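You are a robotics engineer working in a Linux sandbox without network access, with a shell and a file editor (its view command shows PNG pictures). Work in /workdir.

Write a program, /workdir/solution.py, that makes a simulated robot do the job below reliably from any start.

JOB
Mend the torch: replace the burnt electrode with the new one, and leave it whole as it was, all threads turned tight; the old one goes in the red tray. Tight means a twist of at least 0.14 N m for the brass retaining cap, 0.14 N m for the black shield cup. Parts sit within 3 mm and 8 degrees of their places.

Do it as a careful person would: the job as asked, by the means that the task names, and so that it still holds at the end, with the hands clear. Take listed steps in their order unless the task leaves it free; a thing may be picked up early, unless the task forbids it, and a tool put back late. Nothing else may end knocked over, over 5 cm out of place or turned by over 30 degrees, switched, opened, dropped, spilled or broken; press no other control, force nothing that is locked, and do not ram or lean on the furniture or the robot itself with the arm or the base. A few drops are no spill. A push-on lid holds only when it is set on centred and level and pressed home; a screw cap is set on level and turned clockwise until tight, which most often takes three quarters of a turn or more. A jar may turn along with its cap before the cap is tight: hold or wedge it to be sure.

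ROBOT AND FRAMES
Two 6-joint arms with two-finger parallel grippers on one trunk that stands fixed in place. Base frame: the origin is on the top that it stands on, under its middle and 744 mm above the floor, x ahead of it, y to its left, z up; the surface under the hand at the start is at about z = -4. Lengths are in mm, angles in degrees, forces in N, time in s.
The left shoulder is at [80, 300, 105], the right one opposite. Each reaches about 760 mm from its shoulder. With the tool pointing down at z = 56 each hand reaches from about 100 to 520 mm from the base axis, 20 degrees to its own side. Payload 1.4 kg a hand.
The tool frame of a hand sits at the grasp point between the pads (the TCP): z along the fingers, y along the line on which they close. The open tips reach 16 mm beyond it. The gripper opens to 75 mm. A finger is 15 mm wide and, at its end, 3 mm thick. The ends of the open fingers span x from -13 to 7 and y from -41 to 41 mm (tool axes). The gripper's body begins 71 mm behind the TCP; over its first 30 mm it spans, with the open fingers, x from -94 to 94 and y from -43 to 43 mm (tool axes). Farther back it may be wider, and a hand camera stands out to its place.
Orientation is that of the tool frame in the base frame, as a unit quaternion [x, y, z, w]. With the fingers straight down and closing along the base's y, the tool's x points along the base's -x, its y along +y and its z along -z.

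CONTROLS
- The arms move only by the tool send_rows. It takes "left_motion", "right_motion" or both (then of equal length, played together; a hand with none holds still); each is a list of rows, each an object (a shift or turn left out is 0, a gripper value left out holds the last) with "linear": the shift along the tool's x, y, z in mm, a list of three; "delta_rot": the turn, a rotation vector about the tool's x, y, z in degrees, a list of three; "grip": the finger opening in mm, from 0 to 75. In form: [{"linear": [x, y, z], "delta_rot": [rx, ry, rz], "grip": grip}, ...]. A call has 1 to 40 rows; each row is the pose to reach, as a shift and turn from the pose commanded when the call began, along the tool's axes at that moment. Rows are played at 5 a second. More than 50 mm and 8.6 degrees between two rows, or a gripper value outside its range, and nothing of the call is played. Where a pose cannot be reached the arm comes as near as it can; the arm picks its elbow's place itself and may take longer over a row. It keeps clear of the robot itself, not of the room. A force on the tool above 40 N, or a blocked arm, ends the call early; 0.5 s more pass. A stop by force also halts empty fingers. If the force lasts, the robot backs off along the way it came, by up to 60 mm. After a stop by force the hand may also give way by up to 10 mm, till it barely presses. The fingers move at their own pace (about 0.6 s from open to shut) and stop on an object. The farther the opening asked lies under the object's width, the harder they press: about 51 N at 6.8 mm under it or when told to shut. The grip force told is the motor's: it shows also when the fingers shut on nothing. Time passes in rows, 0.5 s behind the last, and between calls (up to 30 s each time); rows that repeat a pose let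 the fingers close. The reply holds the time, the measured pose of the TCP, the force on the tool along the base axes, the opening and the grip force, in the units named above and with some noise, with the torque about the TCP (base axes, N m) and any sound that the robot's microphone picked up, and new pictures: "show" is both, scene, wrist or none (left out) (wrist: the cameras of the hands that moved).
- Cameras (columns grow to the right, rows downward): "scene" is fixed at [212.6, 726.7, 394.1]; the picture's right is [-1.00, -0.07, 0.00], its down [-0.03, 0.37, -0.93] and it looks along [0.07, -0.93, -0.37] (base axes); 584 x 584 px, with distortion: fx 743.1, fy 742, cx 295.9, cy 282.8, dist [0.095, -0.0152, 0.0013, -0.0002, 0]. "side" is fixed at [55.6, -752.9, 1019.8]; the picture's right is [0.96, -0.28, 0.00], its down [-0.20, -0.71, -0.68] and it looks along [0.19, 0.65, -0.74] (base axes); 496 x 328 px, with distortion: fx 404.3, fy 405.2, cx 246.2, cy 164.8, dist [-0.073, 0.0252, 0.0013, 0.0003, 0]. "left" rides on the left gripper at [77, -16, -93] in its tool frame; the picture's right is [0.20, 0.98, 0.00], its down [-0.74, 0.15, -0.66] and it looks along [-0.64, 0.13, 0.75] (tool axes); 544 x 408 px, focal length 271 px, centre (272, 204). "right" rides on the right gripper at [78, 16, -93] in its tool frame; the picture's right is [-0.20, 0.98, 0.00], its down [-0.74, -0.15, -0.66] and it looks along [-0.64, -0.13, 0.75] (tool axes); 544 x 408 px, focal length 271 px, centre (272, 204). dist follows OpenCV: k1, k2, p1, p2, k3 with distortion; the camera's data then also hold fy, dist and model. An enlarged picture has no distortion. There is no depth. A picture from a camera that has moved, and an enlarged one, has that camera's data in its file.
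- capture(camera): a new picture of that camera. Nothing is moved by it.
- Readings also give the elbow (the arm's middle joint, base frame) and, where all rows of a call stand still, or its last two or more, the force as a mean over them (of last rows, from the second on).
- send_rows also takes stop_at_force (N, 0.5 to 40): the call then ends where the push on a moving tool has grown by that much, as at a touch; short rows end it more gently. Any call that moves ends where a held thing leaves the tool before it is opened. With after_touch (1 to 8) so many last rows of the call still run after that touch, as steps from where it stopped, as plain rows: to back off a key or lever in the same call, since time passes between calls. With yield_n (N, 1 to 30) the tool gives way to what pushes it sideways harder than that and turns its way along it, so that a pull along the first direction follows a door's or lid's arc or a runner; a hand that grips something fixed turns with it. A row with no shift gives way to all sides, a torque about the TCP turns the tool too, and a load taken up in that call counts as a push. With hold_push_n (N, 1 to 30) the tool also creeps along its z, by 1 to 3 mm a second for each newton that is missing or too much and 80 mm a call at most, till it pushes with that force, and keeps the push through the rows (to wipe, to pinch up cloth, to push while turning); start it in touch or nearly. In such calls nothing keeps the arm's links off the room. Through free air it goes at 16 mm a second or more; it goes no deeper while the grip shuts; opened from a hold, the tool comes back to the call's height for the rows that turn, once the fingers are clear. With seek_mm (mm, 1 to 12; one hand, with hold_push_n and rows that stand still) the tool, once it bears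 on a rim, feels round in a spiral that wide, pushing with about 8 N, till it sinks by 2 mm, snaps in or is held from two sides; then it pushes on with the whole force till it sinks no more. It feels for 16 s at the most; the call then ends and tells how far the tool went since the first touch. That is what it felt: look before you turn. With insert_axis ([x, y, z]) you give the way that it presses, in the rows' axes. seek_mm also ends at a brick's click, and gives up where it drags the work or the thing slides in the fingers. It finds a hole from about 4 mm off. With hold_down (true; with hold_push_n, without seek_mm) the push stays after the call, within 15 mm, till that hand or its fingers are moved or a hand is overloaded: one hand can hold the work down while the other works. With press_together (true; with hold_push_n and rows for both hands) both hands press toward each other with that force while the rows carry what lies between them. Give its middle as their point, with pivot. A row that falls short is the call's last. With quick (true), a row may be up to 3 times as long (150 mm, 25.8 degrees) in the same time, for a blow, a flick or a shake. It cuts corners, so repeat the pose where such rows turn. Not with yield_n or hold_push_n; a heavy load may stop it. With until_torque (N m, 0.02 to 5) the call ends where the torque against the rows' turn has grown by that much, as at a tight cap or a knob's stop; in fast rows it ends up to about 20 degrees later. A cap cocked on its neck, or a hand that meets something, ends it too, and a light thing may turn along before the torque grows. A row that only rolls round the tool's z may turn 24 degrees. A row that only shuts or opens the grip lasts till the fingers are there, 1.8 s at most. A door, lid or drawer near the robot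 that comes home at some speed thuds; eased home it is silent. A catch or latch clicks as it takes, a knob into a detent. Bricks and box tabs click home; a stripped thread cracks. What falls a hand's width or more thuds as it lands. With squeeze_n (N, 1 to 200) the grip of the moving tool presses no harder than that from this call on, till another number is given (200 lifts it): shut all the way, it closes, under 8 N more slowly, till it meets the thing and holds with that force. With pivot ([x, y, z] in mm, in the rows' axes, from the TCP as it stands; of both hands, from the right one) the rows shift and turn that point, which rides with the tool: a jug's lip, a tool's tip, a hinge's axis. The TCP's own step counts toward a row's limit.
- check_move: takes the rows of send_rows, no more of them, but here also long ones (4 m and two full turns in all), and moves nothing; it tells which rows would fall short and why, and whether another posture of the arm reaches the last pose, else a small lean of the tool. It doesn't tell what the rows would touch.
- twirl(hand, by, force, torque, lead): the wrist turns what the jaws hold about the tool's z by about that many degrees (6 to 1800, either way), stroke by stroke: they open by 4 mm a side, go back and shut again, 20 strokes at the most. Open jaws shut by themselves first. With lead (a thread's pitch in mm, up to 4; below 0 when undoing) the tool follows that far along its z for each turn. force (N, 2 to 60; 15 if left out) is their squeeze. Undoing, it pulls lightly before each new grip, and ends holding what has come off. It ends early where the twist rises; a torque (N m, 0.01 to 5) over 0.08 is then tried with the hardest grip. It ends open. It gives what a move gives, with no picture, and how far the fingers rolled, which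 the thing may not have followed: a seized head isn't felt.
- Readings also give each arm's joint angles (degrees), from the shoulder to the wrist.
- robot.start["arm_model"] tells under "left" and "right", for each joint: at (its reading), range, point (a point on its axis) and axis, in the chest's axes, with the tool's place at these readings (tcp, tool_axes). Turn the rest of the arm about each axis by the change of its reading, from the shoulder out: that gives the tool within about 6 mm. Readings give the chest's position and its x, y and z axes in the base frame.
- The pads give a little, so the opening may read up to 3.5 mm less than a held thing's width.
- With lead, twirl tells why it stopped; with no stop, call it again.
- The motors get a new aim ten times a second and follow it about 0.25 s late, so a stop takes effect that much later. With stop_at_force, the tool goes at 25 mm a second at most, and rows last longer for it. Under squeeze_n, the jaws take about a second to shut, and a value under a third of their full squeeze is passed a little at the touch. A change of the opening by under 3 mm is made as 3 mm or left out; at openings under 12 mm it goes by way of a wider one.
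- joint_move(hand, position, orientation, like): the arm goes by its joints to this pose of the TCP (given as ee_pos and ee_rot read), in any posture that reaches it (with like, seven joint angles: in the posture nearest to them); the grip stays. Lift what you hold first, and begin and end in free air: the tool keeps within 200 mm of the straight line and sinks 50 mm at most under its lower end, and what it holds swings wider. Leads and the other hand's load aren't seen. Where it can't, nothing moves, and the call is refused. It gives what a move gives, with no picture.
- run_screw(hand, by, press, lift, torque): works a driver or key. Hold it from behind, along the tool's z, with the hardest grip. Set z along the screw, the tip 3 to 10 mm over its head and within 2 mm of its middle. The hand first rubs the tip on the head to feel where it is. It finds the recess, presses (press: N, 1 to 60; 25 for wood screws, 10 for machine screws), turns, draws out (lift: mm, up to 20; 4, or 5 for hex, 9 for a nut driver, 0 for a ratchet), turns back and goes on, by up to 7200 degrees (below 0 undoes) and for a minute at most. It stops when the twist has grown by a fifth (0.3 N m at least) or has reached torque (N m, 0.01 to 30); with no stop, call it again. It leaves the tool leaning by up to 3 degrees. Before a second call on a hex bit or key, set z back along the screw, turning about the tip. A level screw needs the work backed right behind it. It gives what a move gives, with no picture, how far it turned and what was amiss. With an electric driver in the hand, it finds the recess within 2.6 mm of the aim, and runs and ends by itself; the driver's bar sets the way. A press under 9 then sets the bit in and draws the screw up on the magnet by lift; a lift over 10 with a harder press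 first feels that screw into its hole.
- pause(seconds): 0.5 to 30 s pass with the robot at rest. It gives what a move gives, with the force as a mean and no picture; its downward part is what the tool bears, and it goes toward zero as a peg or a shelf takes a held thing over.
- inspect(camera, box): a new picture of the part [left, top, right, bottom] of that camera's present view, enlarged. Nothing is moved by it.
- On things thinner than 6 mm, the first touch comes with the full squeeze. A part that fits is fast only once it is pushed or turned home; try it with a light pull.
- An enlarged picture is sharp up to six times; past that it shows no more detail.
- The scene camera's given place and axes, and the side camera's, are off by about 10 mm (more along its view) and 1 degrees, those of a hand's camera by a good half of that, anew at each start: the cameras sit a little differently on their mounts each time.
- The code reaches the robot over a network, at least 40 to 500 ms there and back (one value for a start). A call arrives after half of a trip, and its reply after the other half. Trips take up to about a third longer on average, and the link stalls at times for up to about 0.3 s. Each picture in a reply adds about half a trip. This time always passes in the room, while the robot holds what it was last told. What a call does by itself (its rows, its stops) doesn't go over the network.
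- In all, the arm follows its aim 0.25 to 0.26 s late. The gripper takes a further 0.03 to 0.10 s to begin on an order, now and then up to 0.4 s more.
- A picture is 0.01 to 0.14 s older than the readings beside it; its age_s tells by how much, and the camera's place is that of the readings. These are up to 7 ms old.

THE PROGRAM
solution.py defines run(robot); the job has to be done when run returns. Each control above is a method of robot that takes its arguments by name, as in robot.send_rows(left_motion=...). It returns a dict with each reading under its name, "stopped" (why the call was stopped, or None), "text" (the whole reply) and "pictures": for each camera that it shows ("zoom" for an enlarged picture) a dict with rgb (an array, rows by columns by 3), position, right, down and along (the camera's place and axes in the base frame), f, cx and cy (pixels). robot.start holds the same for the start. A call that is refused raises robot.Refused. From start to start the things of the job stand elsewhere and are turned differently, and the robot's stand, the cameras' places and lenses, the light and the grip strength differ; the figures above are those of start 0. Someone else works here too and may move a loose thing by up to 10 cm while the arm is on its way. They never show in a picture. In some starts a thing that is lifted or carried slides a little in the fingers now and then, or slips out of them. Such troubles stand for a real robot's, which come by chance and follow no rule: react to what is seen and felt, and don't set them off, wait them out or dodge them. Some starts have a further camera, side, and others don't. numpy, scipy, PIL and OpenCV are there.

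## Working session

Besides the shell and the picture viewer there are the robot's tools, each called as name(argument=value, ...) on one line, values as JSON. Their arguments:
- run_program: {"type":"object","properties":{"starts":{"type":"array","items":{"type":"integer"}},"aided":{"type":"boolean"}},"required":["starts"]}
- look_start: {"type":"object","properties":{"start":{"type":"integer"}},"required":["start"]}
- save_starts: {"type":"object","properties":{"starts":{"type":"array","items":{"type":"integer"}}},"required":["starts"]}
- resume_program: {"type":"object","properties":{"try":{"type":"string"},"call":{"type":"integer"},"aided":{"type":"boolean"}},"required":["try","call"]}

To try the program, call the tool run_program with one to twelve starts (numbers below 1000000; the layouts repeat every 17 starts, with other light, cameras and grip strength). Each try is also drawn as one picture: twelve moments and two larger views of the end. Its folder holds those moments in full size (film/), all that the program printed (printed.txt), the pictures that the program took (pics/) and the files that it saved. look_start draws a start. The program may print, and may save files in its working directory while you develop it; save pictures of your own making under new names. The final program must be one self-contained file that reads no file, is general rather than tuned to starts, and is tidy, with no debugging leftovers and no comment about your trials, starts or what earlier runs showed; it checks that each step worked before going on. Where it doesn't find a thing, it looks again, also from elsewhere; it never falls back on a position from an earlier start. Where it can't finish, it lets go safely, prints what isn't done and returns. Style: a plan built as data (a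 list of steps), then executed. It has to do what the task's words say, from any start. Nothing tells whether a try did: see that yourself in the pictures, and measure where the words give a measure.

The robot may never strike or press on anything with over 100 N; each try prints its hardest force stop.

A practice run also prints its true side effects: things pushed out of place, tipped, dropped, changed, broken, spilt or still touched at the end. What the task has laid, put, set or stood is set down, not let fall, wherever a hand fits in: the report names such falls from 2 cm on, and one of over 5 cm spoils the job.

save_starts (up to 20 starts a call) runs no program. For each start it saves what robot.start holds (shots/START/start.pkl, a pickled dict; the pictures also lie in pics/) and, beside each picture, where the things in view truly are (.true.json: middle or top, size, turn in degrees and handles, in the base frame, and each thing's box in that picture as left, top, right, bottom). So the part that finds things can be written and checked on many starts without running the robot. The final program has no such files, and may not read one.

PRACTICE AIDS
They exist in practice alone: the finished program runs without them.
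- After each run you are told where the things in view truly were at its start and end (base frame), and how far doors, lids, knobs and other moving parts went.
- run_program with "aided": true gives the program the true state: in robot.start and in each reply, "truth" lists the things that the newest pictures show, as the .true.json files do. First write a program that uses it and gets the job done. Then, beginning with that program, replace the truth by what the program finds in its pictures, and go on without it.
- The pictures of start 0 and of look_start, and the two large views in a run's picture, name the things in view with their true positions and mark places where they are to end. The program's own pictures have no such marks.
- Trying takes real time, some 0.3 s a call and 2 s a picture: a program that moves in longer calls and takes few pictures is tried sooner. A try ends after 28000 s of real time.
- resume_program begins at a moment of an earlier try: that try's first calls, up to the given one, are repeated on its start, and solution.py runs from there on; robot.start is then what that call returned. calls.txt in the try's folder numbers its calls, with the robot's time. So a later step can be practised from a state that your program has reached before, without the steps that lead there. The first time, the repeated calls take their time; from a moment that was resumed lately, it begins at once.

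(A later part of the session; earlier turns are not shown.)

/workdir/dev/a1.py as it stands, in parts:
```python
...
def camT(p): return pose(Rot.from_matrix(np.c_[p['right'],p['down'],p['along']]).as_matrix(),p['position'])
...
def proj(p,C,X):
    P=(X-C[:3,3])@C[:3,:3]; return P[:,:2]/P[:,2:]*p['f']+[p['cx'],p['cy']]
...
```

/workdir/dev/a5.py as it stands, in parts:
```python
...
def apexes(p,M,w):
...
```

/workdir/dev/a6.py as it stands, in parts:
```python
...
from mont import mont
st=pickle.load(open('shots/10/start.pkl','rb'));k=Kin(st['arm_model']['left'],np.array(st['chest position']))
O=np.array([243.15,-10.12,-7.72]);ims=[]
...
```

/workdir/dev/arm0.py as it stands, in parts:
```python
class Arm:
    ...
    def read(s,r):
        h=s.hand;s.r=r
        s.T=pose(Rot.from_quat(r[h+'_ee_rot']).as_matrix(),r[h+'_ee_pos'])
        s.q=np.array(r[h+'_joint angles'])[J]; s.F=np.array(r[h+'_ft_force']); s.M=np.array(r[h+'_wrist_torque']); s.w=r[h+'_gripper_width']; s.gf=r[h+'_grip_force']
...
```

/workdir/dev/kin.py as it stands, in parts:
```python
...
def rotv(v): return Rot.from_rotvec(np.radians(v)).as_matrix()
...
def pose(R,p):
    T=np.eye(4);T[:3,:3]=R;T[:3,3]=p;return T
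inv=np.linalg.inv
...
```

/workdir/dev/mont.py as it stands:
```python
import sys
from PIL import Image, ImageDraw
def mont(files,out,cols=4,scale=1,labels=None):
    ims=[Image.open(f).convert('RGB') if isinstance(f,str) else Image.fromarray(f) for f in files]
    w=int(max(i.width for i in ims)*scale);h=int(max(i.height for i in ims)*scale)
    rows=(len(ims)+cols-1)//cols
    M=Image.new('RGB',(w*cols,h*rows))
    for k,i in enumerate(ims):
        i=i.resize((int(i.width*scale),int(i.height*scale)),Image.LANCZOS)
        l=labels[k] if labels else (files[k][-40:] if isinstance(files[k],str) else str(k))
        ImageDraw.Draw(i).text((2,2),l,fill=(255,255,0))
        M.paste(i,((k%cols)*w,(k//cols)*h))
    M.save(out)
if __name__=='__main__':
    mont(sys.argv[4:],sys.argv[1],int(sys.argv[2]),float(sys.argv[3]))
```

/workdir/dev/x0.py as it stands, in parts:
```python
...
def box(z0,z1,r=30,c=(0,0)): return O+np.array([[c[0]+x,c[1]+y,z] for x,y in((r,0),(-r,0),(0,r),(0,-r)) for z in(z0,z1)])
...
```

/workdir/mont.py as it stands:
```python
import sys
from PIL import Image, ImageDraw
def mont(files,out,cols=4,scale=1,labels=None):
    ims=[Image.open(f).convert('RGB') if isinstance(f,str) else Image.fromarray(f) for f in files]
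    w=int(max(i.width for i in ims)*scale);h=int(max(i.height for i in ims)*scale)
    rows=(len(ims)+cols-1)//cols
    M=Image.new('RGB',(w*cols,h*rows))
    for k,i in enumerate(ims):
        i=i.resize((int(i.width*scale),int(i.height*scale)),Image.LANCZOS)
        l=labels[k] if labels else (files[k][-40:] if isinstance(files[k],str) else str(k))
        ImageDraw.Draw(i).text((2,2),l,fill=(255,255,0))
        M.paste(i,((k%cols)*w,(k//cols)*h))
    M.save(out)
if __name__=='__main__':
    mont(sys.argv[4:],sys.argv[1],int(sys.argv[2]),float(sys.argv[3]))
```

```bash
cd /workdir && cat > dev/c1.py <<'E'
import pickle,glob,numpy as np,cv2
np.set_printoptions(precision=2,suppress=True,linewidth=200)
def L(r): return pickle.load(open(glob.glob(f'/workdir/runs/{r:03d}*')[0]+'/log.pkl','rb'))['log']
D={r:L(r) for r in (5,6,7,8,9)}
im=D[6][5]['p']['rgb'].reshape(-1,3).astype(float);g=im[(im[:,1]>im[:,0])&(im[:,1]>im[:,2])];tab=np.median(g,0);print(tab)
def st(n,r,i,x0,y0,x1,y1):
    a=D[r][i]['p']['rgb'][::-1,::-1];a=cv2.GaussianBlur(a.astype(np.float32),(0,0),.7)
    x0,x1=[int(x%353/.65) for x in(x0,x1)];y0,y1=[int(y%265/.65) for y in (y0,y1)]
    a=(a[y0:y1,x0:x1]/tab*[72,112,82]).astype(np.float32);h=cv2.cvtColor(a,cv2.COLOR_RGB2HSV).reshape(-1,3);h[:,0]=(h[:,0]+60)%360-60
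    print('%-10s'%n,*[np.percentile(h[:,k],[3,50,97]) for k in range(3)])
st('table',7,2,10,400,200,520);st('shadow',8,0,10,660,30,700);st('shadow',8,8,85,920,110,950)
st('blue',7,2,200,330,340,390);st('blue',8,8,200,900,220,990);st('brown',8,5,1160,740,1250,765)
st('red',7,6,1100,300,1280,380);st('cup',6,3,835,80,920,170);st('cup',5,2,110,100,180,160);st('tip',5,2,125,55,170,82)
st('cap',8,0,50,600,180,700);st('cap',8,3,720,770,900,790);st('spigot',9,0,1500,1035,1570,1058)
st('nozzle',7,4,485,445,520,495);st('nozzle',8,2,478,575,520,598);st('ring',8,8,20,950,75,980);st('ring',8,7,1535,590,1580,605)
st('burnt',8,13,1178,880,1228,950);st('burnt',9,0,1508,850,1555,900);st('new',6,3,750,120,765,140);st('wood',6,3,970,115,1040,150);st('finger',8,0,215,540,250,590);st('leaf',7,4,560,270,620,310)
for s in range(17):
    p=pickle.load(open(f'shots/{s}/start.pkl','rb'))['pictures'];o=[]
    for h in('left','right'):
        im=p[h]['rgb'].reshape(-1,3).astype(float);o.append(np.median(im[(im[:,1]>im[:,0]*1.03)&(im[:,1]>im[:,2])],0))
    print(s,*o,end=' | ')
E
python3 dev/c1.py; python3 - <<'E'
import pickle,glob
import sys;sys.path.insert(0,'/workdir')
from mont import mont
L=pickle.load(open('/workdir/runs/005_start10/log.pkl','rb'))['log']
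L4=[e for e in pickle.load(open('/workdir/runs/004_start10/log.pkl','rb'))['log'] if e['tag']=='fing']
print([(e['hand'],e['w'],e['box']) for e in L4])
mont([L[0]['p']['rgb'][::-1,::-1],L[1]['p']['rgb'][::-1,::-1],L[3]['p']['rgb'][::-1,::-1],L4[0]['p']['rgb'],'/workdir/shots/5/pics/000_right.png','/workdir/shots/3/pics/000_scene.png'],'/workdir/v/a.png',3,.9)
E
```

```text
[70. 83. 50.]
table      [156.05 158.44 160.95] [0.37 0.38 0.41] [184.01 197.4  216.64]
shadow     [144.2  151.02 160.93] [0.33 0.35 0.38] [ 88.1  108.48 128.49]
shadow     [113.65 146.06 159.21] [0.28 0.36 0.41] [ 54.35  82.96 134.48]
blue       [165.85 219.25 221.45] [0.42 0.87 0.9 ] [125.32 227.33 316.27]
blue       [148.27 155.12 219.4 ] [0.39 0.4  0.81] [151.74 167.35 357.43]
brown      [-30.35  39.99 276.67] [0.04 0.15 0.55] [ 58.34  83.53 138.83]
red        [114.96 140.87 210.74] [0.22 0.36 0.49] [ 82.51 119.83 241.21]
cup        [ 73.41 124.56 181.01] [0.13 0.21 0.39] [22.43 32.82 84.45]
cup        [118.53 179.69 194.41] [0.09 0.2  0.27] [32.26 44.47 80.84]
tip        [ 24.05  30.49 176.96] [0.12 0.72 0.9 ] [140.44 190.82 288.9 ]
cap        [59.19 63.43 72.71] [0.72 0.82 0.89] [ 68.01  95.45 135.28]
cap        [ 44.89  66.44 208.49] [0.24 0.69 0.93] [154.88 276.23 417.66]
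spigot     [46.6 51.5 64.3] [0.73 0.85 0.91] [149.99 210.91 250.42]
nozzle     [18.01 27.06 33.68] [0.67 0.78 0.93] [101.21 141.49 224.6 ]
nozzle     [14.67 27.43 31.53] [0.68 0.8  0.97] [103.04 134.19 223.18]
ring       [118.73 146.98 204.14] [0.17 0.19 0.36] [153.47 255.25 398.37]
ring       [ 91.   145.46 189.74] [0.14 0.19 0.26] [186.86 255.34 328.24]
burnt      [29.83 38.42 49.43] [0.15 0.24 0.47] [43.81 64.88 85.97]
burnt      [33.4  39.54 50.33] [0.16 0.27 0.37] [32.85 50.84 66.86]
new        [29.81 31.43 36.26] [0.66 0.73 0.81] [ 61.17 121.87 148.44]
wood       [38.35 42.4  49.89] [0.42 0.52 0.6 ] [ 49.54 106.75 164.84]
finger     [ 97.3  111.09 147.58] [0.14 0.17 0.27] [32.33 47.25 57.41]
leaf       [171.13 193.77 210.45] [0.16 0.22 0.49] [100.14 234.42 264.52]
0 [ 93. 115.  80.] [103. 125.  88.] | 1 [100. 119.  78.] [103. 116.  75.] | 2 [105. 126.  87.] [ 99. 118.  77.] | 3 [113. 136.  93.] [ 96. 113.  73.] | 4 [105. 132.  95.] [109. 126.  83.] | 5 [ 93. 119.  83.] [ 87. 118.  83.] | 6 [ 84. 104.  70.] [73. 91. 64.] | 7 [101. 125.  83.] [ 88. 103.  66.] | 8 [ 98. 120.  86.] [79. 98. 66.] | 9 [125. 145.  99.] [ 90. 109.  74.] | 10 [ 98. 117.  78.] [ 93. 114.  76.] | 11 [103. 128.  85.] [102. 122.  83.] | 12 [ 98. 121.  81.] [81. 99. 65.] | 13 [106. 129.  90.] [ 92. 108.  73.] | 14 [ 92. 115.  77.] [75. 87. 52.] | 15 [ 98. 122.  82.] [ 87. 102.  65.] | 16 [ 98. 121.  82.] [ 88. 104.  67.] | [('left', 75.0, None), ('left', 75.0, [143, 105, 391, 290]), ('left', 40.0, [187, 136, 353, 260]), ('left', 0.0, [212, 153, 332, 243]), ('right', 75.0, None), ('right', 75.0, [150, 102, 399, 288]), ('right', 40.0, [188, 133, 355, 258]), ('right', 0.0, [210, 151, 329, 240])]
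```

View /workdir/v/a.png

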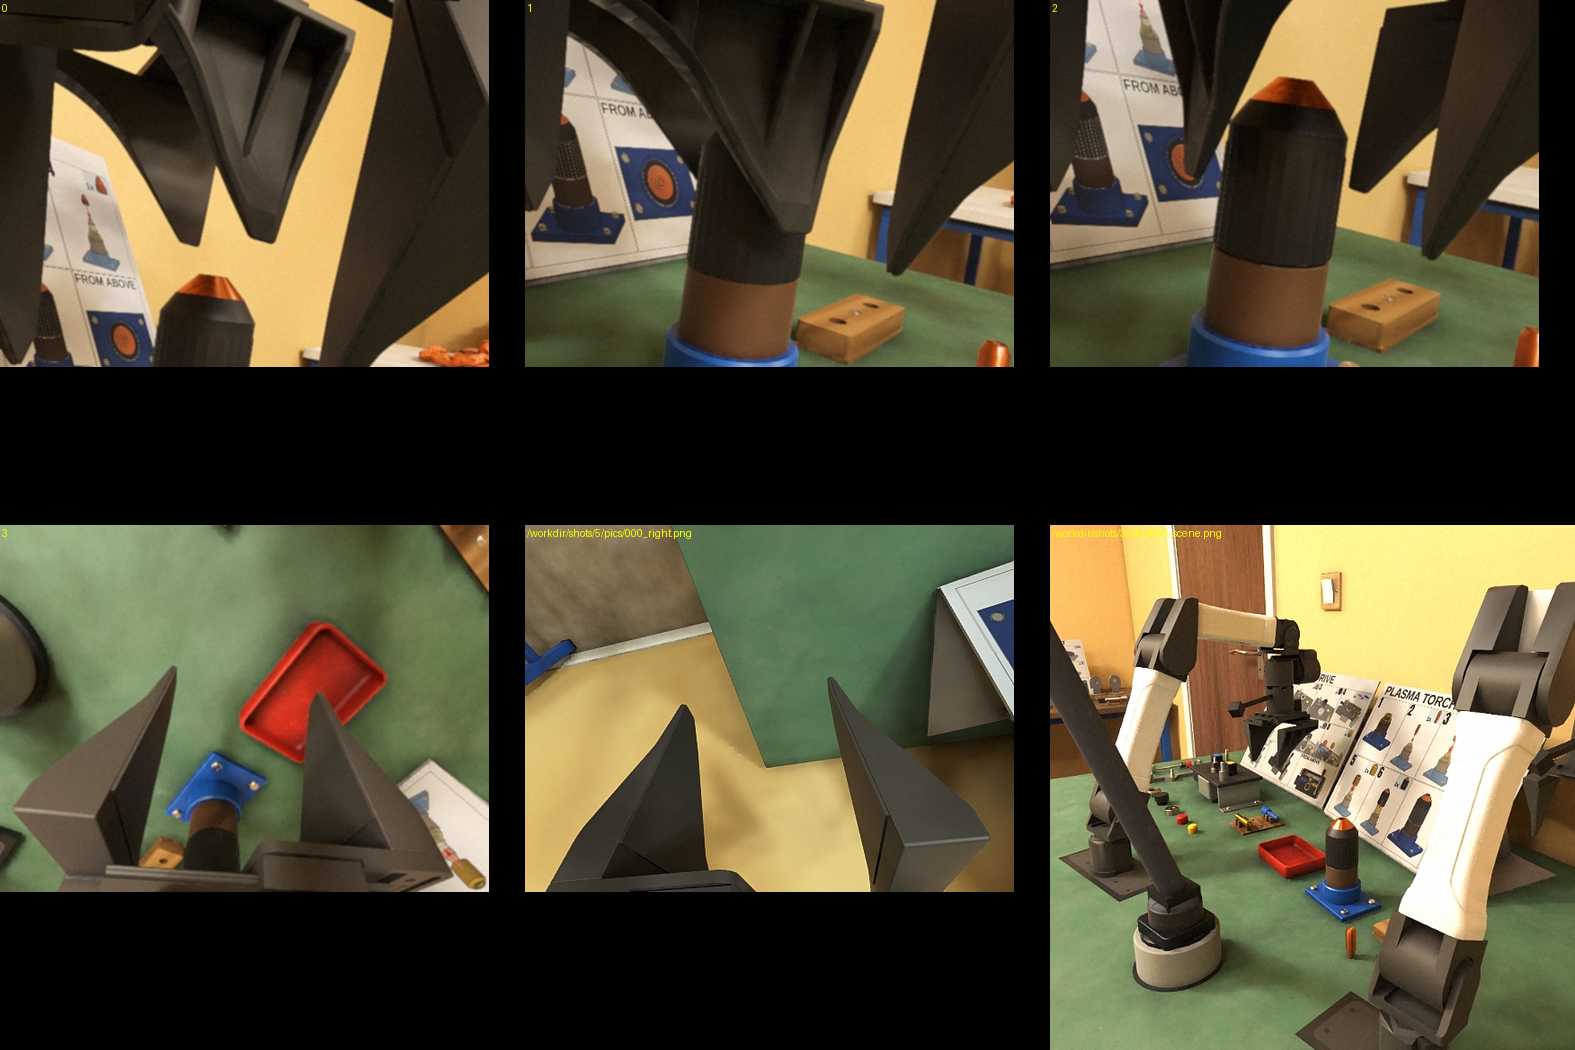

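```bash
cd /workdir && sed -i 's/\[72,112,82\]/[98,120,81]/; /^for s in range(17)/,$d' dev/c1.py && python3 dev/c1.py; cat > dev/c2.py <<'E'
import sys;sys.path.insert(0,'dev')
from a5 import *
from scipy.optimize import minimize
obs=[]
for run in ['runs/004_start10','runs/004_start3']:
    L=pickle.load(open(run+'/log.pkl','rb'))['log']
    for h in ['left','right']:
        es=[e for e in L if e['tag']=='fing' and e['hand']==h and e['w']>10]
        M=inv(es[0]['T'])@camT(es[0]['p']);ob=[(e,apexes(e['p'],M,e['w'])) for e in es];ob=[o for o in ob if o[1] is not None]
        def f(x): return np.r_[np.ravel([proj(e['p'],pose(rotv(x[3:])@M[:3,:3],M[:3,3]+x[:3]),np.array([[4.5,-e['w']/2-1.3,15.5],[4.5,e['w']/2+1.3,15.5]]))-a for e,a in ob]),x[3:]]
        x=least_squares(f,np.zeros(6)).x
        obs.append((es[0]['p'],pose(rotv(x[3:])@M[:3,:3],M[:3,3]+x[:3])))
S=np.array([[16,-4,4.5,3],[0,-13,8,7],[-30,-32,15,22],[-52,-52,20,34],[-71,-80,20,34]],float)
ims=[]
for p,M in obs:
    im=p['rgb'].copy()
    for sg in(1,-1):
        for a in range(len(S)-1):
            P=np.array([[x,sg*(37.5+t),s[0]] for s in S[a:a+2] for x in s[1:3] for t in(0,s[3])])
            cv2.polylines(im,[cv2.convexHull(proj(p,M,P).astype(np.int32))],True,(255,255,0))
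    ims.append(im)
mont(ims,'v/a.png',2,1.2)
E
python3 dev/c2.py
```

```text
[70. 83. 50.]
table      [119.22 123.07 130.42] [0.2  0.21 0.26] [197.15 211.5  232.11]
shadow     [ 93.22 104.17 124.33] [0.2  0.23 0.26] [ 94.39 116.23 137.67]
shadow     [ 71.68 101.91 129.41] [0.22 0.27 0.36] [ 58.23  88.89 144.09]
blue       [141.57 219.23 222.6 ] [0.26 0.82 0.86] [129.64 224.56 312.41]
blue       [110.98 121.84 220.43] [0.23 0.27 0.73] [162.29 179.2  353.07]
brown      [-21.    17.53 220.63] [0.18 0.36 0.48] [ 68.11 113.42 162.05]
red        [  4.88  96.01 218.57] [0.03 0.3  0.4 ] [ 88.41 128.8  246.76]
cup        [27.6  50.91 68.87] [0.14 0.26 0.49] [24.67 36.6  96.97]
cup        [ 19.15  49.56 118.98] [0.03 0.12 0.28] [35.39 49.18 93.81]
tip        [18.72 22.96 46.9 ] [0.11 0.8  0.93] [191.15 259.73 319.97]
cap        [44.57 47.9  56.16] [0.77 0.86 0.91] [ 78.09 125.17 182.68]
cap        [ 34.77  48.15 227.5 ] [0.03 0.76 0.95] [210.81 347.96 412.57]
spigot     [36.11 39.47 47.34] [0.8  0.89 0.93] [204.15 287.05 328.5 ]
nozzle     [14.16 20.77 24.92] [0.76 0.84 0.95] [137.76 192.59 305.7 ]
nozzle     [11.56 21.02 23.62] [0.77 0.86 0.98] [140.25 182.65 303.78]
ring       [ 46.72  52.14 221.39] [0.07 0.21 0.28] [169.73 284.57 393.52]
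ring       [39.02 45.26 86.18] [0.04 0.21 0.35] [220.81 287.69 337.47]
burnt      [18.48 22.26 29.46] [0.38 0.45 0.61] [ 59.64  88.32 117.01]
burnt      [19.77 23.2  28.78] [0.39 0.47 0.54] [44.71 69.2  91.01]
new        [22.43 23.65 27.54] [0.76 0.8  0.86] [ 83.26 165.88 202.05]
wood       [27.35 29.31 32.14] [0.58 0.65 0.71] [ 67.43 145.3  224.37]
finger     [37.67 45.13 58.43] [0.21 0.3  0.36] [35.96 54.03 67.84]
leaf       [ 16.18  25.95 217.8 ] [0.03 0.07 0.29] [104.44 249.55 271.16]
```

View /workdir/v/a.png

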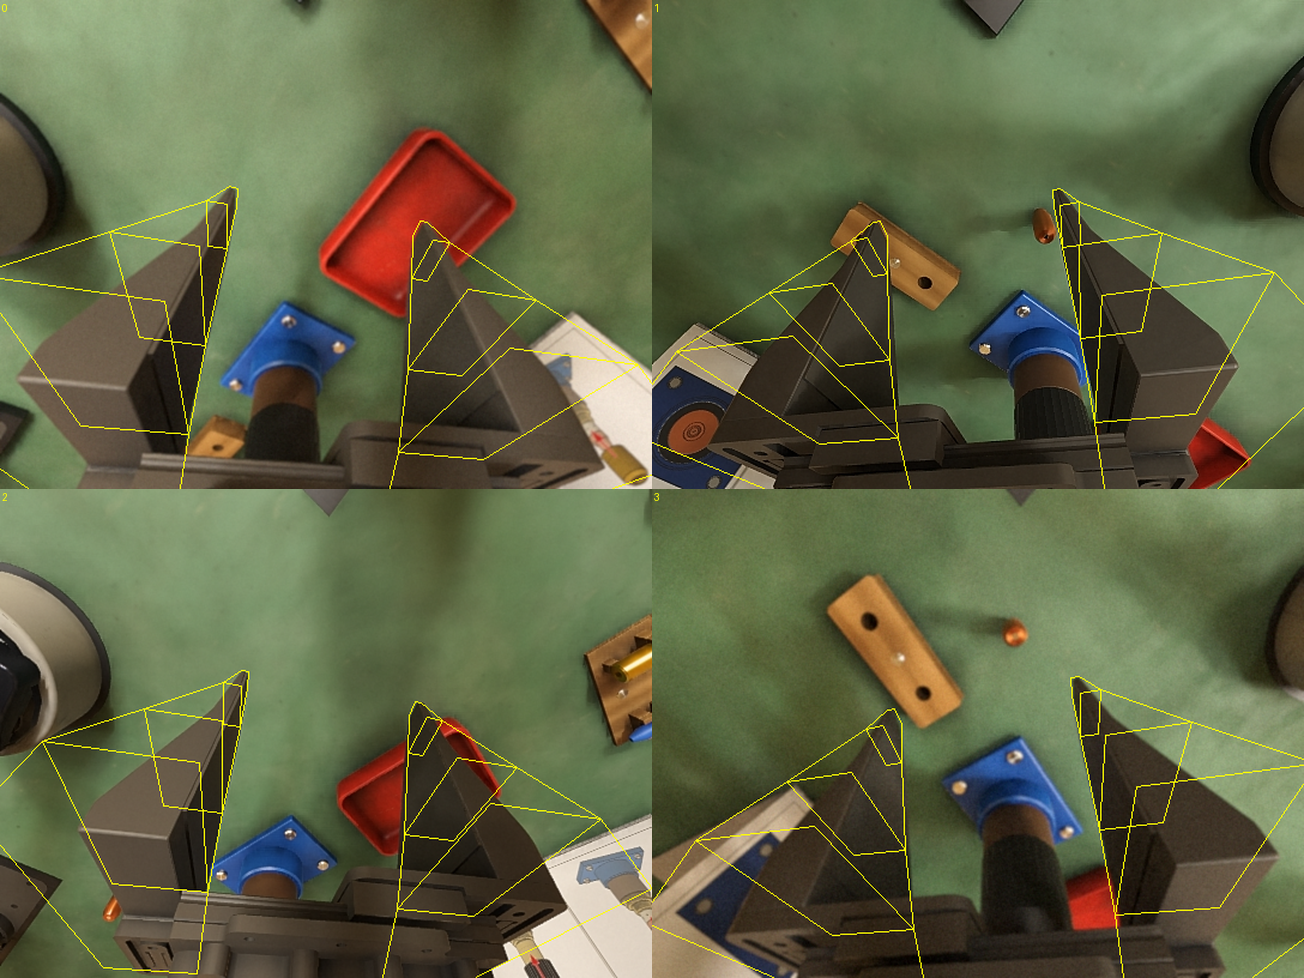

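```bash
mkdir -p /workdir/src && cd /workdir && cat > src/1_geometry.py <<'E'
"""Mend the plasma torch: take it apart, swap the electrode and put it together again.

Lengths are in mm and angles in degrees. Poses are 4 x 4 matrices in the bench frame, which lies
close to the base frame but has z = 0 on the table top. Both arms are calibrated against the
torch, which is bolted down, and all things are measured by their outlines in the hand cameras.
"""
import itertools

import cv2
import numpy as np
from numpy.linalg import inv, norm
from scipy import ndimage
from scipy.optimize import least_squares
from scipy.spatial import cKDTree
from scipy.spatial.transform import Rotation


class Setback(Exception):
    """A step did not have its effect; it may be tried again."""


# ------------------------------------------------------------------------------------ geometry

UP = np.array([0.0, 0.0, 1.0])
LEVEL = np.eye(3)


def turn(vector):
    return cv2.Rodrigues(np.radians(np.asarray(vector, float)))[0]


def turn_vector(rotation):
    return np.degrees(Rotation.from_matrix(rotation).as_rotvec())


def pose(rotation, position):
    result = np.eye(4)
    result[:3, :3], result[:3, 3] = rotation, position
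    return result


def shifted(frame, shift):
    return pose(frame[:3, :3], frame[:3, 3] + shift)


def to_world(frame, points):
    return np.asarray(points) @ frame[:3, :3].T + frame[:3, 3]


def to_local(frame, points):
    return (np.asarray(points) - frame[:3, 3]) @ frame[:3, :3]


def difference(frame, reference, pivot=(0, 0, 0)):
    """The turn and the shift of the pivot that lead from the reference to the frame."""
    return np.r_[turn_vector(frame[:3, :3] @ reference[:3, :3].T),
                 to_world(frame, pivot) - to_world(reference, pivot)]


def displaced(frame, change, pivot=(0, 0, 0)):
    """The inverse of difference."""
    rotation = turn(change[:3]) @ frame[:3, :3]
    return pose(rotation, to_world(frame, pivot) + change[3:] - rotation @ pivot)


def unit(vectors):
    return vectors / (norm(vectors, axis=-1, keepdims=True) + 1e-12)


def bearing(vector):
    return np.degrees(np.arctan2(vector[1], vector[0]))


def toward(heading):
    return turn(UP * heading)[:, 0]


def swing(start, end):
    """The shortest rotation that takes one direction to another."""
    axis = np.cross(start, end) + [1e-9, 0, 0]
    return turn(unit(axis) * np.degrees(np.arctan2(norm(axis), np.dot(start, end))))


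def lean(frame):
    return np.degrees(np.arccos(np.clip(frame[2, 2], -1, 1)))


def aim(heading, pitch, roll=0):
    """Fingers down, leaning forward by pitch toward the heading, the camera trailing."""
    return turn(UP * heading) @ turn([0, 180 - pitch, 0]) @ turn(UP * roll)


# -------------------------------------------------------------------------------------- shapes

class Solid:
    """A profile of (radius, height) of one colour, swept round a point or round a rectangle."""

    def __init__(self, colour, profile, core=(0, 0), at=(0, 0)):
        self.colour, self.core, self.at = colour, np.array(core), np.array(at)
        self.radii, self.heights = np.array(profile, float).T
        around = np.radians(np.arange(3, 360, 6))
        ring = np.c_[np.cos(around), np.sin(around)]
        rings = [np.c_[self.at + np.sign(ring) * self.core * (r > 0) + r * ring, np.full(len(ring), z)]
                 for r, z in [(0, profile[0][1]), *profile, (0, profile[-1][1])]]
        self.mesh = np.array(rings)
        self.beside = np.roll(self.mesh, -1, axis=1)
        self.normals = unit(np.cross(self.beside[1:] - self.mesh[:-1], self.mesh[1:] - self.beside[:-1]))

    def contains(self, points):
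        out = norm(np.maximum(abs(points[..., :2] - self.at) - self.core, 0), axis=-1)
        return out < np.interp(points[..., 2], self.heights, self.radii, 0, 0)

    def outline(self, eye, spacing):
        """Evenly spaced points of the outline as seen from the eye, and their outward normals."""
        facing = np.sum(self.normals * (eye - self.mesh[:-1]), axis=2)
        faces = np.dstack([self.normals, facing])
        rims = np.dstack([self.mesh[1:-1], self.beside[1:-1], faces[:-1], faces[1:]])
        sides = np.dstack([self.mesh[:-1], self.mesh[1:], np.roll(faces, 1, axis=1), faces])
        edges = np.vstack([rims, sides]).reshape(-1, 14)
        edges = edges[edges[:, 9] * edges[:, 13] < 0]
        ends = np.r_[0, np.cumsum(norm(edges[:, 3:6] - edges[:, :3], axis=1))]
        where = np.interp(np.arange(spacing / 2, ends[-1] - 1e-6, spacing), ends, np.arange(len(ends)))
        edges, share = edges[where.astype(int)], where[:, None] % 1
        points = edges[:, :3] * (1 - share) + edges[:, 3:6] * share
        normals = unit(edges[:, 6:9] * abs(edges[:, 13:]) + edges[:, 10:13] * abs(edges[:, 9:10]))
        sight = unit(eye - points)[:, None] * np.arange(-30, 31, 2)[:, None]
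        outer = ~self.contains((points + 0.7 * normals)[:, None] + sight).any(axis=1)
        return points[outer], normals[outer]


class Thing:
    """A rigid group of solids. Its frame lies in the middle of its foot; pose is None if unknown."""

    def __init__(self, name, solids):
        self.name, self.solids, self.pose = name, solids, None
        corners = np.vstack([solid.mesh.reshape(-1, 3) for solid in solids])
        self.height = corners[:, 2].max()
        self.radius = norm(corners[:, :2], axis=1).max()
        self.middle = UP * self.height / 2
        self.spacing = np.clip(self.radius / 12, 1, 3)
        step = np.clip(self.radius / 4, 3, 7)
        across = np.linspace(-0.98, 0.98, 2 * int(self.radius / step) + 1) * self.radius
        levels = np.linspace(0.1, self.height - 0.1, int(self.height / step) + 2)
        grid = np.stack(np.meshgrid(across, across, levels), axis=-1).reshape(-1, 3)
        self.cloud = np.vstack([grid[self.contains(grid)], corners[::5]])

    @property
    def centre(self):
        return to_world(self.pose, self.middle)

    def contains(self, points):
        return np.any([solid.contains(points) for solid in self.solids], axis=0)

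    def resting_turns(self):
        return [turn(UP * heading) for heading in range(0, 180, 10)]


class Part(Thing):
    """A round part of the torch.

    seat is the height of its foot on the torch, hold the height over the foot at which it is
    gripped, and thread how much higher it rests before it is screwed down.
    """

    def __init__(self, name, solids, seat, hold, thread=0.0, reversible=False):
        super().__init__(name, solids)
        self.seat, self.hold, self.thread, self.reversible = seat, hold, thread, reversible
        self.width = 2 * self.radius
        self.opening = min(75, self.width + 24)

    def resting_turns(self):
        lying = [swing(UP, toward(heading)) for heading in range(0, 360, 20)]
        return [LEVEL, *lying] + ([] if self.reversible else [turn([180, 0, 0])])


def make_things():
    screws = [Solid('steel', [(4.4, 8), (4.4, 11.3), (3.7, 12)], at=(x, y))
              for x in (-40, 40) for y in (-24, 24)]
    stand = [Solid('blue', [(0.5, 0), (1.5, 1), (1.5, 7), (0.5, 8)], core=(48.5, 33.5)),
             Solid('blue', [(29, 8), (29, 31), (28, 32)]),
             Solid('brown', [(23.3, 32), (23.3, 61), (22.3, 62)]), *screws]
    spigot = Solid('brass', [(19.8, 62), (19.8, 73), (18.8, 74), (13.8, 74.01), (13.8, 83), (12.8, 84)])
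    electrode = [(3.9, 0), (4.7, 0.8), (4.7, 12), (6.3, 12.01), (6.3, 36), (4, 40)]

    def cup(z):
        return [Solid('black', [(23.6, z), (23.6, z + 47), (17, z + 57.2)]),
                Solid('copper', [(16.5, z + 57.2), (7, z + 68)])]

    return {
        'whole torch': Thing('torch', stand + cup(62)),
        'torch': Thing('torch', stand + [spigot]),
        'tray': Thing('red tray', [Solid('red', [(6, 0), (8, 2), (8, 23), (7, 24)], core=(47, 32))]),
        'burnt': Part('burnt electrode', [Solid('brown', electrode)], seat=72, hold=24),
        'new': Part('new electrode', [Solid('copper', electrode)], seat=72, hold=24),
        'ring': Part('swirl ring', [Solid('cream', [(10, 0), (10.5, 0.5), (10.5, 15.5), (10, 16)])],
                     seat=84, hold=9.5, reversible=True),
        'nozzle': Part('nozzle', [Solid('copper', [(11, 0), (11, 9), (8.5, 9.5), (8.5, 15.5), (3, 25)])],
                       seat=100, hold=9),
        'cap': Part('retaining cap', [Solid('brass', [(17.1, 0), (17.1, 34.5), (12, 39)])],
                    seat=75.5, hold=15, thread=3.5),
        'cup': Part('shield cup', cup(0), seat=62, hold=25, thread=4.7),
    }


# The hand in its tool frame, as sections across z: z, least x, most x, thickness along y.
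FINGER = np.array([[-71, -80, 14, 24], [-52, -52, 14, 23], [-30, -32, 11, 14], [0, -13, 7, 5.5],
                   [16, -4, 4.5, 3]], float)
# Gripper body, wrist, and camera with its bracket, each as two opposite corners of a box.
HOUSINGS = np.array([[[-94, -52, -105], [14, 52, -71]], [[-100, -40, -260], [-5, 40, -105]],
                     [[-10, -32, -135], [94, 32, -80]]], float)
PAD = np.array([0.0, 0.0, 9.0])


def hand_blocks(opening):
    """The corners of the convex pieces of both fingers and of the gripper body."""
    blocks = [[(x, side * (opening / 2 + y), z) for z, *span, thickness in sections
               for x in span for y in (0, thickness)]
              for sections in zip(FINGER, FINGER[1:]) for side in (-1, 1)]
    return np.array(blocks + [list(itertools.product(*HOUSINGS[0].T))])


def hand_gaps(points, opening):
    """How far points in the tool frame are from the hand; the housings count as 8 mm bigger."""
    x, y, z = points.T
    least, most, thickness = (np.interp(z, FINGER[:, 0], FINGER[:, k]) for k in (1, 2, 3))
    y = abs(y) - opening / 2
    outside = np.c_[np.maximum(least - x, x - most), np.maximum(-y, y - thickness),
                    np.maximum(FINGER[0, 0] - z, z - FINGER[-1, 0])]
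    gaps = norm(np.maximum(outside, 0), axis=1)
    for low, high in HOUSINGS:
        gaps = np.minimum(gaps, norm(points - np.clip(points, low, high), axis=1) - 8)
    return gaps


def lowest_point(tool, opening):
    """The height of the hand's lowest corner; the housings count as 8 mm bigger."""
    corners = [corner for box in HOUSINGS for corner in itertools.product(*box.T)]
    return min(to_world(tool, hand_blocks(opening))[..., 2].min(), to_world(tool, corners)[:, 2].min() - 8)


E
cat > src/2_vision.py <<'E'
# -------------------------------------------------------------------------------------- vision

TABLE_RGB = np.array([98, 120, 81], np.float32)
# Hue, saturation and value of each colour, each as the four corners of a trapezoid.
ANY = (-999, -998, 998, 999)
COLOURS = {
    'red': ((-30, -20, 8, 13), (0.45, 0.6, 2, 3), (25, 40, 998, 999)),
    'copper': ((6, 11, 28, 34), (0.5, 0.68, 2, 3), (35, 60, 998, 999)),
    'brass': ((28, 34, 60, 72), (0.45, 0.62, 2, 3), (25, 45, 998, 999)),
    'brown': ((2, 9, 32, 45), (0.18, 0.3, 0.62, 0.75), (12, 22, 140, 190)),
    'cream': (ANY, (-2, -1, 0.4, 0.55), (90, 125, 998, 999)),
    'black': (ANY, (-2, -1, 0.28, 0.4), (-2, -1, 100, 135)),
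}


def white_balance(pictures):
    """Gains that give the table its usual colour in these pictures of one camera."""
    pixels = np.vstack([picture['rgb'][::4, ::4].reshape(-1, 3) for picture in pictures]).astype(np.float32)
    table = pixels[pixels[:, 1] > 1.03 * pixels[:, [0, 2]].max(axis=1)]
    return TABLE_RGB / np.median(table, axis=0) if len(table) > 500 else np.ones(3, np.float32)


class View:
    """A picture of a hand camera with its place in the bench frame."""

    def __init__(self, picture, gains, camera, hands):
        self.camera, self.focal = camera, picture['f']
        self.centre = np.array([picture['cx'], picture['cy']]) - 0.5
        self.rgb = cv2.GaussianBlur(picture['rgb'].astype(np.float32), (0, 0), 0.7) * gains
        self.shades = {}
        self.clear = np.ones(self.rgb.shape[:2], np.float32)
        for block in (block for tool, opening in hands for block in to_world(tool, hand_blocks(opening))):
            if self.depth(block).min() > 5:
                cv2.fillConvexPoly(self.clear, cv2.convexHull(self.project(block).round().astype(np.int32)), 0)

    @property
    def eye(self):
        return self.camera[:3, 3]

    def depth(self, points):
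        return to_local(self.camera, points)[..., 2]

    def project(self, points):
        local = to_local(self.camera, points)
        return local[..., :2] / np.maximum(local[..., 2:], 1) * self.focal + self.centre

    def hit(self, pixel, height):
        """Where the line of sight through the pixel comes down to that height."""
        ray = self.camera[:3, :3] @ np.r_[(pixel - self.centre) / self.focal, 1]
        return self.eye + ray * (height - self.eye[2]) / min(ray[2], -1e-3)

    def shade(self, colour):
        """For each pixel, from 0 to 1, how well it has that colour."""
        if colour not in self.shades:
            red, green, blue = cv2.split(self.rgb)
            if colour == 'blue':
                shade = ((blue - np.maximum(red, green)) / (blue + green + 10) + 0.04) / 0.14
            elif colour == 'green':
                shade = np.minimum((green - np.maximum(red, blue)) / (green + 15) / 0.06,
                                   (green - (red + blue) / 2 - 3) / 4)
            elif colour == 'steel':
                shade = 1 - self.shade('blue')
            else:
                hue, saturation, value = cv2.split(cv2.cvtColor(self.rgb, cv2.COLOR_RGB2HSV))
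                channels = ((hue + 60) % 360 - 60, saturation * value / (value + 4), value)
                shade = np.min([np.interp(channel, corners, (0, 1, 1, 0))
                                for channel, corners in zip(channels, COLOURS[colour])], axis=0)
                shade = np.minimum(shade, 1 - self.shade('green'))
            self.shades[colour] = np.clip(shade, 0, 1).astype(np.float32)
        return self.shades[colour]

    def outlines(self, thing, frame, others=()):
        """For each solid of the thing in that pose: its colour and the outline that is in sight."""
        for solid in thing.solids:
            points, normals = solid.outline(to_local(frame, self.eye), thing.spacing)
            points, normals = to_world(frame, points), normals @ frame[:3, :3].T
            sight = (points + 0.7 * normals)[:, None] + unit(self.eye - points)[:, None] * SIGHT_STEPS
            band = points[:, None] + normals[:, None] * [[-1.5], [0], [1]]
            seen = sample(self.clear, self.project(band)).min(axis=1) > 0.99
            for other, place in [(thing, frame)] + [(other, other.pose) for other in others]:
                seen &= ~other.contains(to_local(place, sight)).any(axis=1)
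            if seen.any():
                yield solid.colour, points[seen], normals[seen]

    def edge_offsets(self, colour, points, normals, reach):
        """How far out along each normal the colour ends; NaN where it does not end within reach."""
        pixel = self.depth(points).mean() / self.focal
        step = max(pixel / 2, reach / 30)
        flank = int(max(2.5 * pixel, 0.4 * reach, 0.7) / step)
        count = int(max(reach, 2 * pixel) / step)
        along = (np.arange(-count - flank, count + flank) + 0.5) * step
        profiles = sample(self.shade(colour), self.project(points[:, None] + normals[:, None] * along[:, None]))
        sums = np.pad(np.cumsum(profiles, axis=1), ((0, 0), (1, 0)))
        drop = (2 * sums[:, flank:-flank] - sums[:, :-2 * flank] - sums[:, 2 * flank:]) / flank
        best = np.argmax(drop - 0.1 * np.linspace(-1, 1, 2 * count + 1) ** 2, axis=1)
        offsets = (best - count) * step
        fine = offsets[:, None] + np.linspace(-2.5, 2.5, 11) * pixel
        rgb = sample(self.rgb, self.project(points[:, None] + normals[:, None] * fine[..., None]))
        contrast = rgb[:, :1] - rgb[:, -1:]
        inside = np.sum((rgb - rgb[:, -1:]) * contrast, axis=2) / (np.sum(contrast ** 2, axis=2) + 1)
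        offsets = offsets + (np.clip(inside, 0, 1).mean(axis=1) - 0.5) * 5.5 * pixel * (colour not in RAWLESS)
        return np.where((drop.max(axis=1) > 0.3) & (abs(best - count) < count), offsets, np.nan)


SIGHT_STEPS = np.geomspace(1.5, 170, 36)[:, None]
RAWLESS = ('blue',)


def sample(image, pixels):
    if not pixels.size:
        return np.zeros(pixels.shape[:-1])
    return cv2.remap(image, pixels.astype(np.float32), None, cv2.INTER_LINEAR)


class Fit:
    """The pose near a first guess at which a thing's outline lies best on the edges in the views.

    slack tells how far the guess may be off (three turns, three shifts), quality is the share of
    the outline in sight that lies on an edge, and spread the covariance of the pose.
    """

    def __init__(self, thing, views, guess, slack, others=(), reach=6.0):
        self.pose, self.quality = guess, 0.0
        prior = np.diag(1 / np.square(slack, dtype=float))
        self.spread = inv(prior)
        for reach in np.maximum(reach * np.array([1, 0.7, 0.45, 0.25, 0.1]), 1.3):
            rows = [np.c_[np.radians(np.cross(points - to_world(self.pose, thing.middle), normals)), normals,
                          view.edge_offsets(colour, points, normals, reach), view.depth(points) / view.focal]
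                    for view in views for colour, points, normals in view.outlines(thing, self.pose, others)]
            rows = np.vstack(rows + [np.zeros((0, 8))])
            found = rows[np.isfinite(rows[:, 6])]
            if len(found) < 8:
                self.quality = 0.0
                return
            slopes, offsets, pixel = found[:, :6], found[:, 6], found[:, 7]
            pull, change = prior @ difference(self.pose, guess, thing.middle), np.zeros(6)
            for scale in reach * np.array([1, 0.5, 0.25, 0.2, 0.2]):
                weights = 1 / (1 + ((offsets - slopes @ change) / scale) ** 2) / (0.4 ** 2 + pixel ** 2)
                self.spread = inv(slopes.T * weights @ slopes + prior)
                change = self.spread @ (slopes.T * weights @ offsets - pull)
            self.pose = displaced(self.pose, change, thing.middle)
            self.quality = np.sum(abs(offsets - slopes @ change) < 0.45 + 0.6 * pixel) / max(len(rows), 25)


def match(view, thing, frame, shifts, others=()):
    """The best of these shifts in the picture for the thing's outline, with its score up to 1."""
    scores, count = np.zeros(len(shifts)), 0
    margin = np.clip(thing.radius / 8, 1.8, 4)
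    for colour, points, normals in view.outlines(thing, frame, others):
        inner, outer = (view.project(points + side * margin * normals)[::2] + shifts[:, None] for side in (-1, 1))
        inner, alike, table = (sample(view.shade(name) * view.clear, pixels)
                               for name, pixels in ((colour, inner), (colour, outer), ('green', outer)))
        scores += np.sum(inner * (0.75 * (1 - alike) + 0.25 * table), axis=1)
        count += inner.shape[1]
    best = np.argmax(scores)
    return scores[best] / max(count, 25), shifts[best]


def shift_grid(half_width, half_height, step):
    xs, ys = (np.arange(-(half // step), half // step + 1) * step for half in (half_width, half_height))
    return np.stack(np.meshgrid(xs, ys), axis=-1).reshape(-1, 2)


def candidates(view, thing, others=()):
    """Poses on the table in which the thing would explain a patch of its colour, best first."""
    mask = (view.shade(thing.solids[0].colour) * view.clear > 0.5).astype(np.uint8)
    mask = cv2.morphologyEx(mask, cv2.MORPH_OPEN, np.ones((3, 3)))
    mask = cv2.morphologyEx(mask, cv2.MORPH_CLOSE, np.ones((5, 5)))
    anchor = UP * thing.solids[0].heights.max() / 2
    found = []
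    for left, top, width, height, area in cv2.connectedComponentsWithStats(mask)[2][1:]:
        middle = np.array([left + width / 2, top + height / 2])
        pixel = view.depth(view.hit(middle, anchor[2])) / view.focal
        if pixel * view.focal > 650 or area * pixel ** 2 < 0.35 * thing.radius ** 2 + 25:
            continue
        step = max(1, 1.2 * thing.spacing / pixel, max(width, height) / 50)
        shifts, options = shift_grid(width / 2, height / 2, step), []
        for rotation in thing.resting_turns():
            level = -((thing.cloud - anchor) @ rotation[2]).min()
            frame = pose(rotation, view.hit(middle, level) - rotation @ anchor)
            score, shift = match(view, thing, frame, shifts, others)
            options.append((score, pose(rotation, view.hit(middle + shift, level) - rotation @ anchor)))
        found.append(sorted(options, key=lambda option: -option[0]))
    return sorted(found, key=lambda options: -options[0][0])


def fingertips(opening):
    return np.array([[4.5, side * (opening / 2 + 1.3), 15.5] for side in (-1, 1)])


def find_fingertips(view, tool, opening):
    """Pairs of a fingertip in the tool frame and the direction in which the camera sees it."""
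    labels = ndimage.label(ndimage.binary_opening(view.shade('black') > 0.5, iterations=2))[0]
    rows, columns = np.nonzero(np.isin(labels, labels[-1][labels[-1] > 0]))
    dark = np.c_[columns, rows]
    tips = fingertips(opening)
    expected = view.project(to_world(tool, tips))
    roots = view.project(to_world(tool, tips * [1, 1 + 8 / opening, -1]))
    for tip, pixel, other, root in zip(tips, expected, expected[::-1], roots):
        away = norm(dark - pixel, axis=1)
        near = dark[(away < 0.17 * view.focal) & (away < norm(dark - other, axis=1))]
        if len(near):
            along = unit(pixel - root)
            reach = near @ along
            apex = near[reach > reach.max() - view.focal / 135].mean(axis=0)
            apex += along * (reach.max() + 0.3 - apex @ along)
            if norm(apex - pixel) < 0.16 * view.focal:
                yield tip, (apex - view.centre) / view.focal


E
cat > dev/t1.py <<'E'
import sys,pickle,glob,time;sys.path.insert(0,'dev')
exec(open('src/1_geometry.py').read()+open('src/2_vision.py').read())
from mont import mont
np.set_printoptions(precision=2,suppress=True,linewidth=200)
def camT(p): return pose(Rotation.from_matrix(np.c_[p['right'],p['down'],p['along']]).as_matrix(),p['position'])
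def draw(v,th,T,others=()):
    im=np.clip(v.rgb,0,255).astype(np.uint8)
    for c,P,N in v.outlines(th,T,others):
        o=v.edge_offsets(c,P,N,1.3)
        for u,x in zip(v.project(P),o): cv2.circle(im,tuple(int(round(a)) for a in u),1,(0,255,255) if abs(x)<.6 else (255,0,255),-1)
    return im
if __name__=='__main__':
    TH=make_things();ims=[]
    for run in ['runs/004_start10','runs/004_start3']:
        D=pickle.load(open(run+'/log.pkl','rb'));L=D['log']
        for h in('left','right'):
            es=[e for e in L if e['hand']==h];g=white_balance([e['p'] for e in es])
            for e in [e for e in es if e['tag']=='fing'][:1]+[e for e in es if e['tag']=='cal'][::5]:
                v=View(e['p'],g,camT(e['p']),[(e['T'],e['w'])]);t=time.time()
                c=candidates(v,TH['whole torch']);t1=time.time()
                if not c: print('none');continue
                f=Fit(TH['whole torch'],[v],c[0][0][1],[4,4,10,30,30,30],reach=10)
                f=Fit(TH['whole torch'],[v],f.pose,[4,4,10,30,30,30],reach=3)
                print(h,[round(o[0][0],2) for o in c],'%.2f'%f.quality,f.pose[:3,3],turn_vector(f.pose[:3,:3]),np.sqrt(np.diag(f.spread)),'%.2f %.2f'%(t1-t,time.time()-t1))
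                ims.append(draw(v,TH['whole torch'],f.pose))
    mont(ims[::2][:12],'v/a.png',4,.85)
E
python3 dev/t1.py
```

```text
left [np.float64(0.6)] 0.64 [242.87  -6.87  -2.7 ] [ 1.06  1.52 95.51] [0.36 0.39 0.39 0.6  0.62 0.75] 0.30 0.12
left [np.float64(0.52)] 0.67 [237.75 -11.95  -3.2 ] [ 0.15  2.33 95.05] [0.09 0.14 0.16 0.26 0.08 0.32] 0.32 0.14
left [np.float64(0.52)] 0.69 [241.74 -14.58  -2.6 ] [ 0.59  1.97 94.98] [0.18 0.1  0.16 0.11 0.34 0.36] 0.30 0.13
left [np.float64(0.5)] 0.69 [241.6  -12.39  -1.18] [-0.04  2.82 95.23] [0.16 0.08 0.15 0.09 0.26 0.38] 0.32 0.13
left [np.float64(0.54)] 0.66 [238.69  -9.18  -3.12] [ 0.34  2.21 95.35] [0.09 0.15 0.17 0.29 0.08 0.3 ] 0.32 0.13
left [np.float64(0.48)] 0.69 [241.05 -13.79  -1.81] [ 0.01  2.37 94.91] [0.22 0.09 0.16 0.1  0.34 0.38] 0.31 0.13
right [np.float64(0.52), np.float64(0.45)] 0.61 [231.35  13.01  -8.31] [  2.74  -1.83 100.36] [0.35 0.34 0.6  0.46 0.67 0.78] 0.46 0.11
right [np.float64(0.44)] 0.74 [250.43  16.89  -6.77] [ 0.07 -4.18 99.74] [0.14 0.08 0.16 0.09 0.25 0.39] 0.30 0.12
right [np.float64(0.49)] 0.73 [255.     5.78  -3.33] [-2.82 -4.04 98.87] [0.14 0.11 0.17 0.16 0.29 0.29] 0.31 0.13
right [np.float64(0.52)] 0.73 [247.47  12.87  -4.4 ] [-1.02 -3.61 99.38] [0.15 0.09 0.17 0.11 0.35 0.35] 0.30 0.12
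right [np.float64(0.4)] 0.71 [254.62  13.35  -7.24] [-0.42 -4.31 99.5 ] [0.12 0.09 0.15 0.12 0.23 0.43] 0.31 0.12
right [np.float64(0.58)] 0.68 [244.13  19.66  -2.37] [-1.19 -4.43 99.47] [0.2  0.09 0.15 0.1  0.35 0.35] 0.28 0.12
left [np.float64(0.44)] 0.64 [236.18 -56.8  -10.72] [ 0.01  0.02 74.12] [0.46 0.51 0.48 0.67 0.8  0.98] 0.25 0.11
left [np.float64(0.5)] 0.65 [246.45 -58.4   -5.76] [-0.73 -0.04 74.32] [0.09 0.13 0.15 0.26 0.1  0.32] 0.30 0.12
left [np.float64(0.49)] 0.71 [248.19 -63.29  -6.21] [-0.86 -1.6  74.58] [0.25 0.09 0.18 0.08 0.37 0.33] 0.26 0.12
left [np.float64(0.61), np.float64(0.29), np.float64(0.29)] 0.67 [245.55 -60.37  -5.89] [-0.29 -0.1  74.23] [0.11 0.15 0.18 0.29 0.2  0.32] 0.64 0.12
left [np.float64(0.53), np.float64(0.35), np.float64(0.23)] 0.69 [246.09 -56.75  -4.38] [-0.32  0.17 74.54] [0.08 0.15 0.17 0.27 0.08 0.27] 0.84 0.14
left [np.float64(0.55)] 0.74 [245.87 -63.46  -7.32] [-1.1  -1.04 74.34] [0.22 0.09 0.15 0.09 0.34 0.4 ] 0.31 0.13
right [np.float64(0.58)] 0.63 [244.01 -42.49   0.75] [ 0.1  -0.89 76.45] [0.34 0.28 0.3  0.42 0.49 0.74] 0.32 0.13
right [np.float64(0.46)] 0.65 [250.84 -38.95   3.1 ] [ 0.06 -2.42 75.37] [0.11 0.12 0.15 0.2  0.17 0.35] 0.36 0.13
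right [np.float64(0.48)] 0.62 [248.87 -39.78   2.94] [-0.3  -2.62 75.85] [0.08 0.12 0.15 0.22 0.11 0.33] 0.37 0.13
right [np.float64(0.54), np.float64(0.32), np.float64(0.26)] 0.65 [250.2  -34.91   8.16] [ 1.03 -2.53 75.41] [0.12 0.15 0.17 0.26 0.19 0.3 ] 0.78 0.13
right [np.float64(0.53)] 0.65 [248.78 -39.76   3.79] [ 0.32 -2.29 75.95] [0.09 0.15 0.18 0.31 0.11 0.32] 0.34 0.13
right [np.float64(0.53)] 0.67 [250.86 -37.36   5.9 ] [ 0.3  -2.76 75.69] [0.09 0.15 0.17 0.31 0.1  0.34] 0.31 0.12
```

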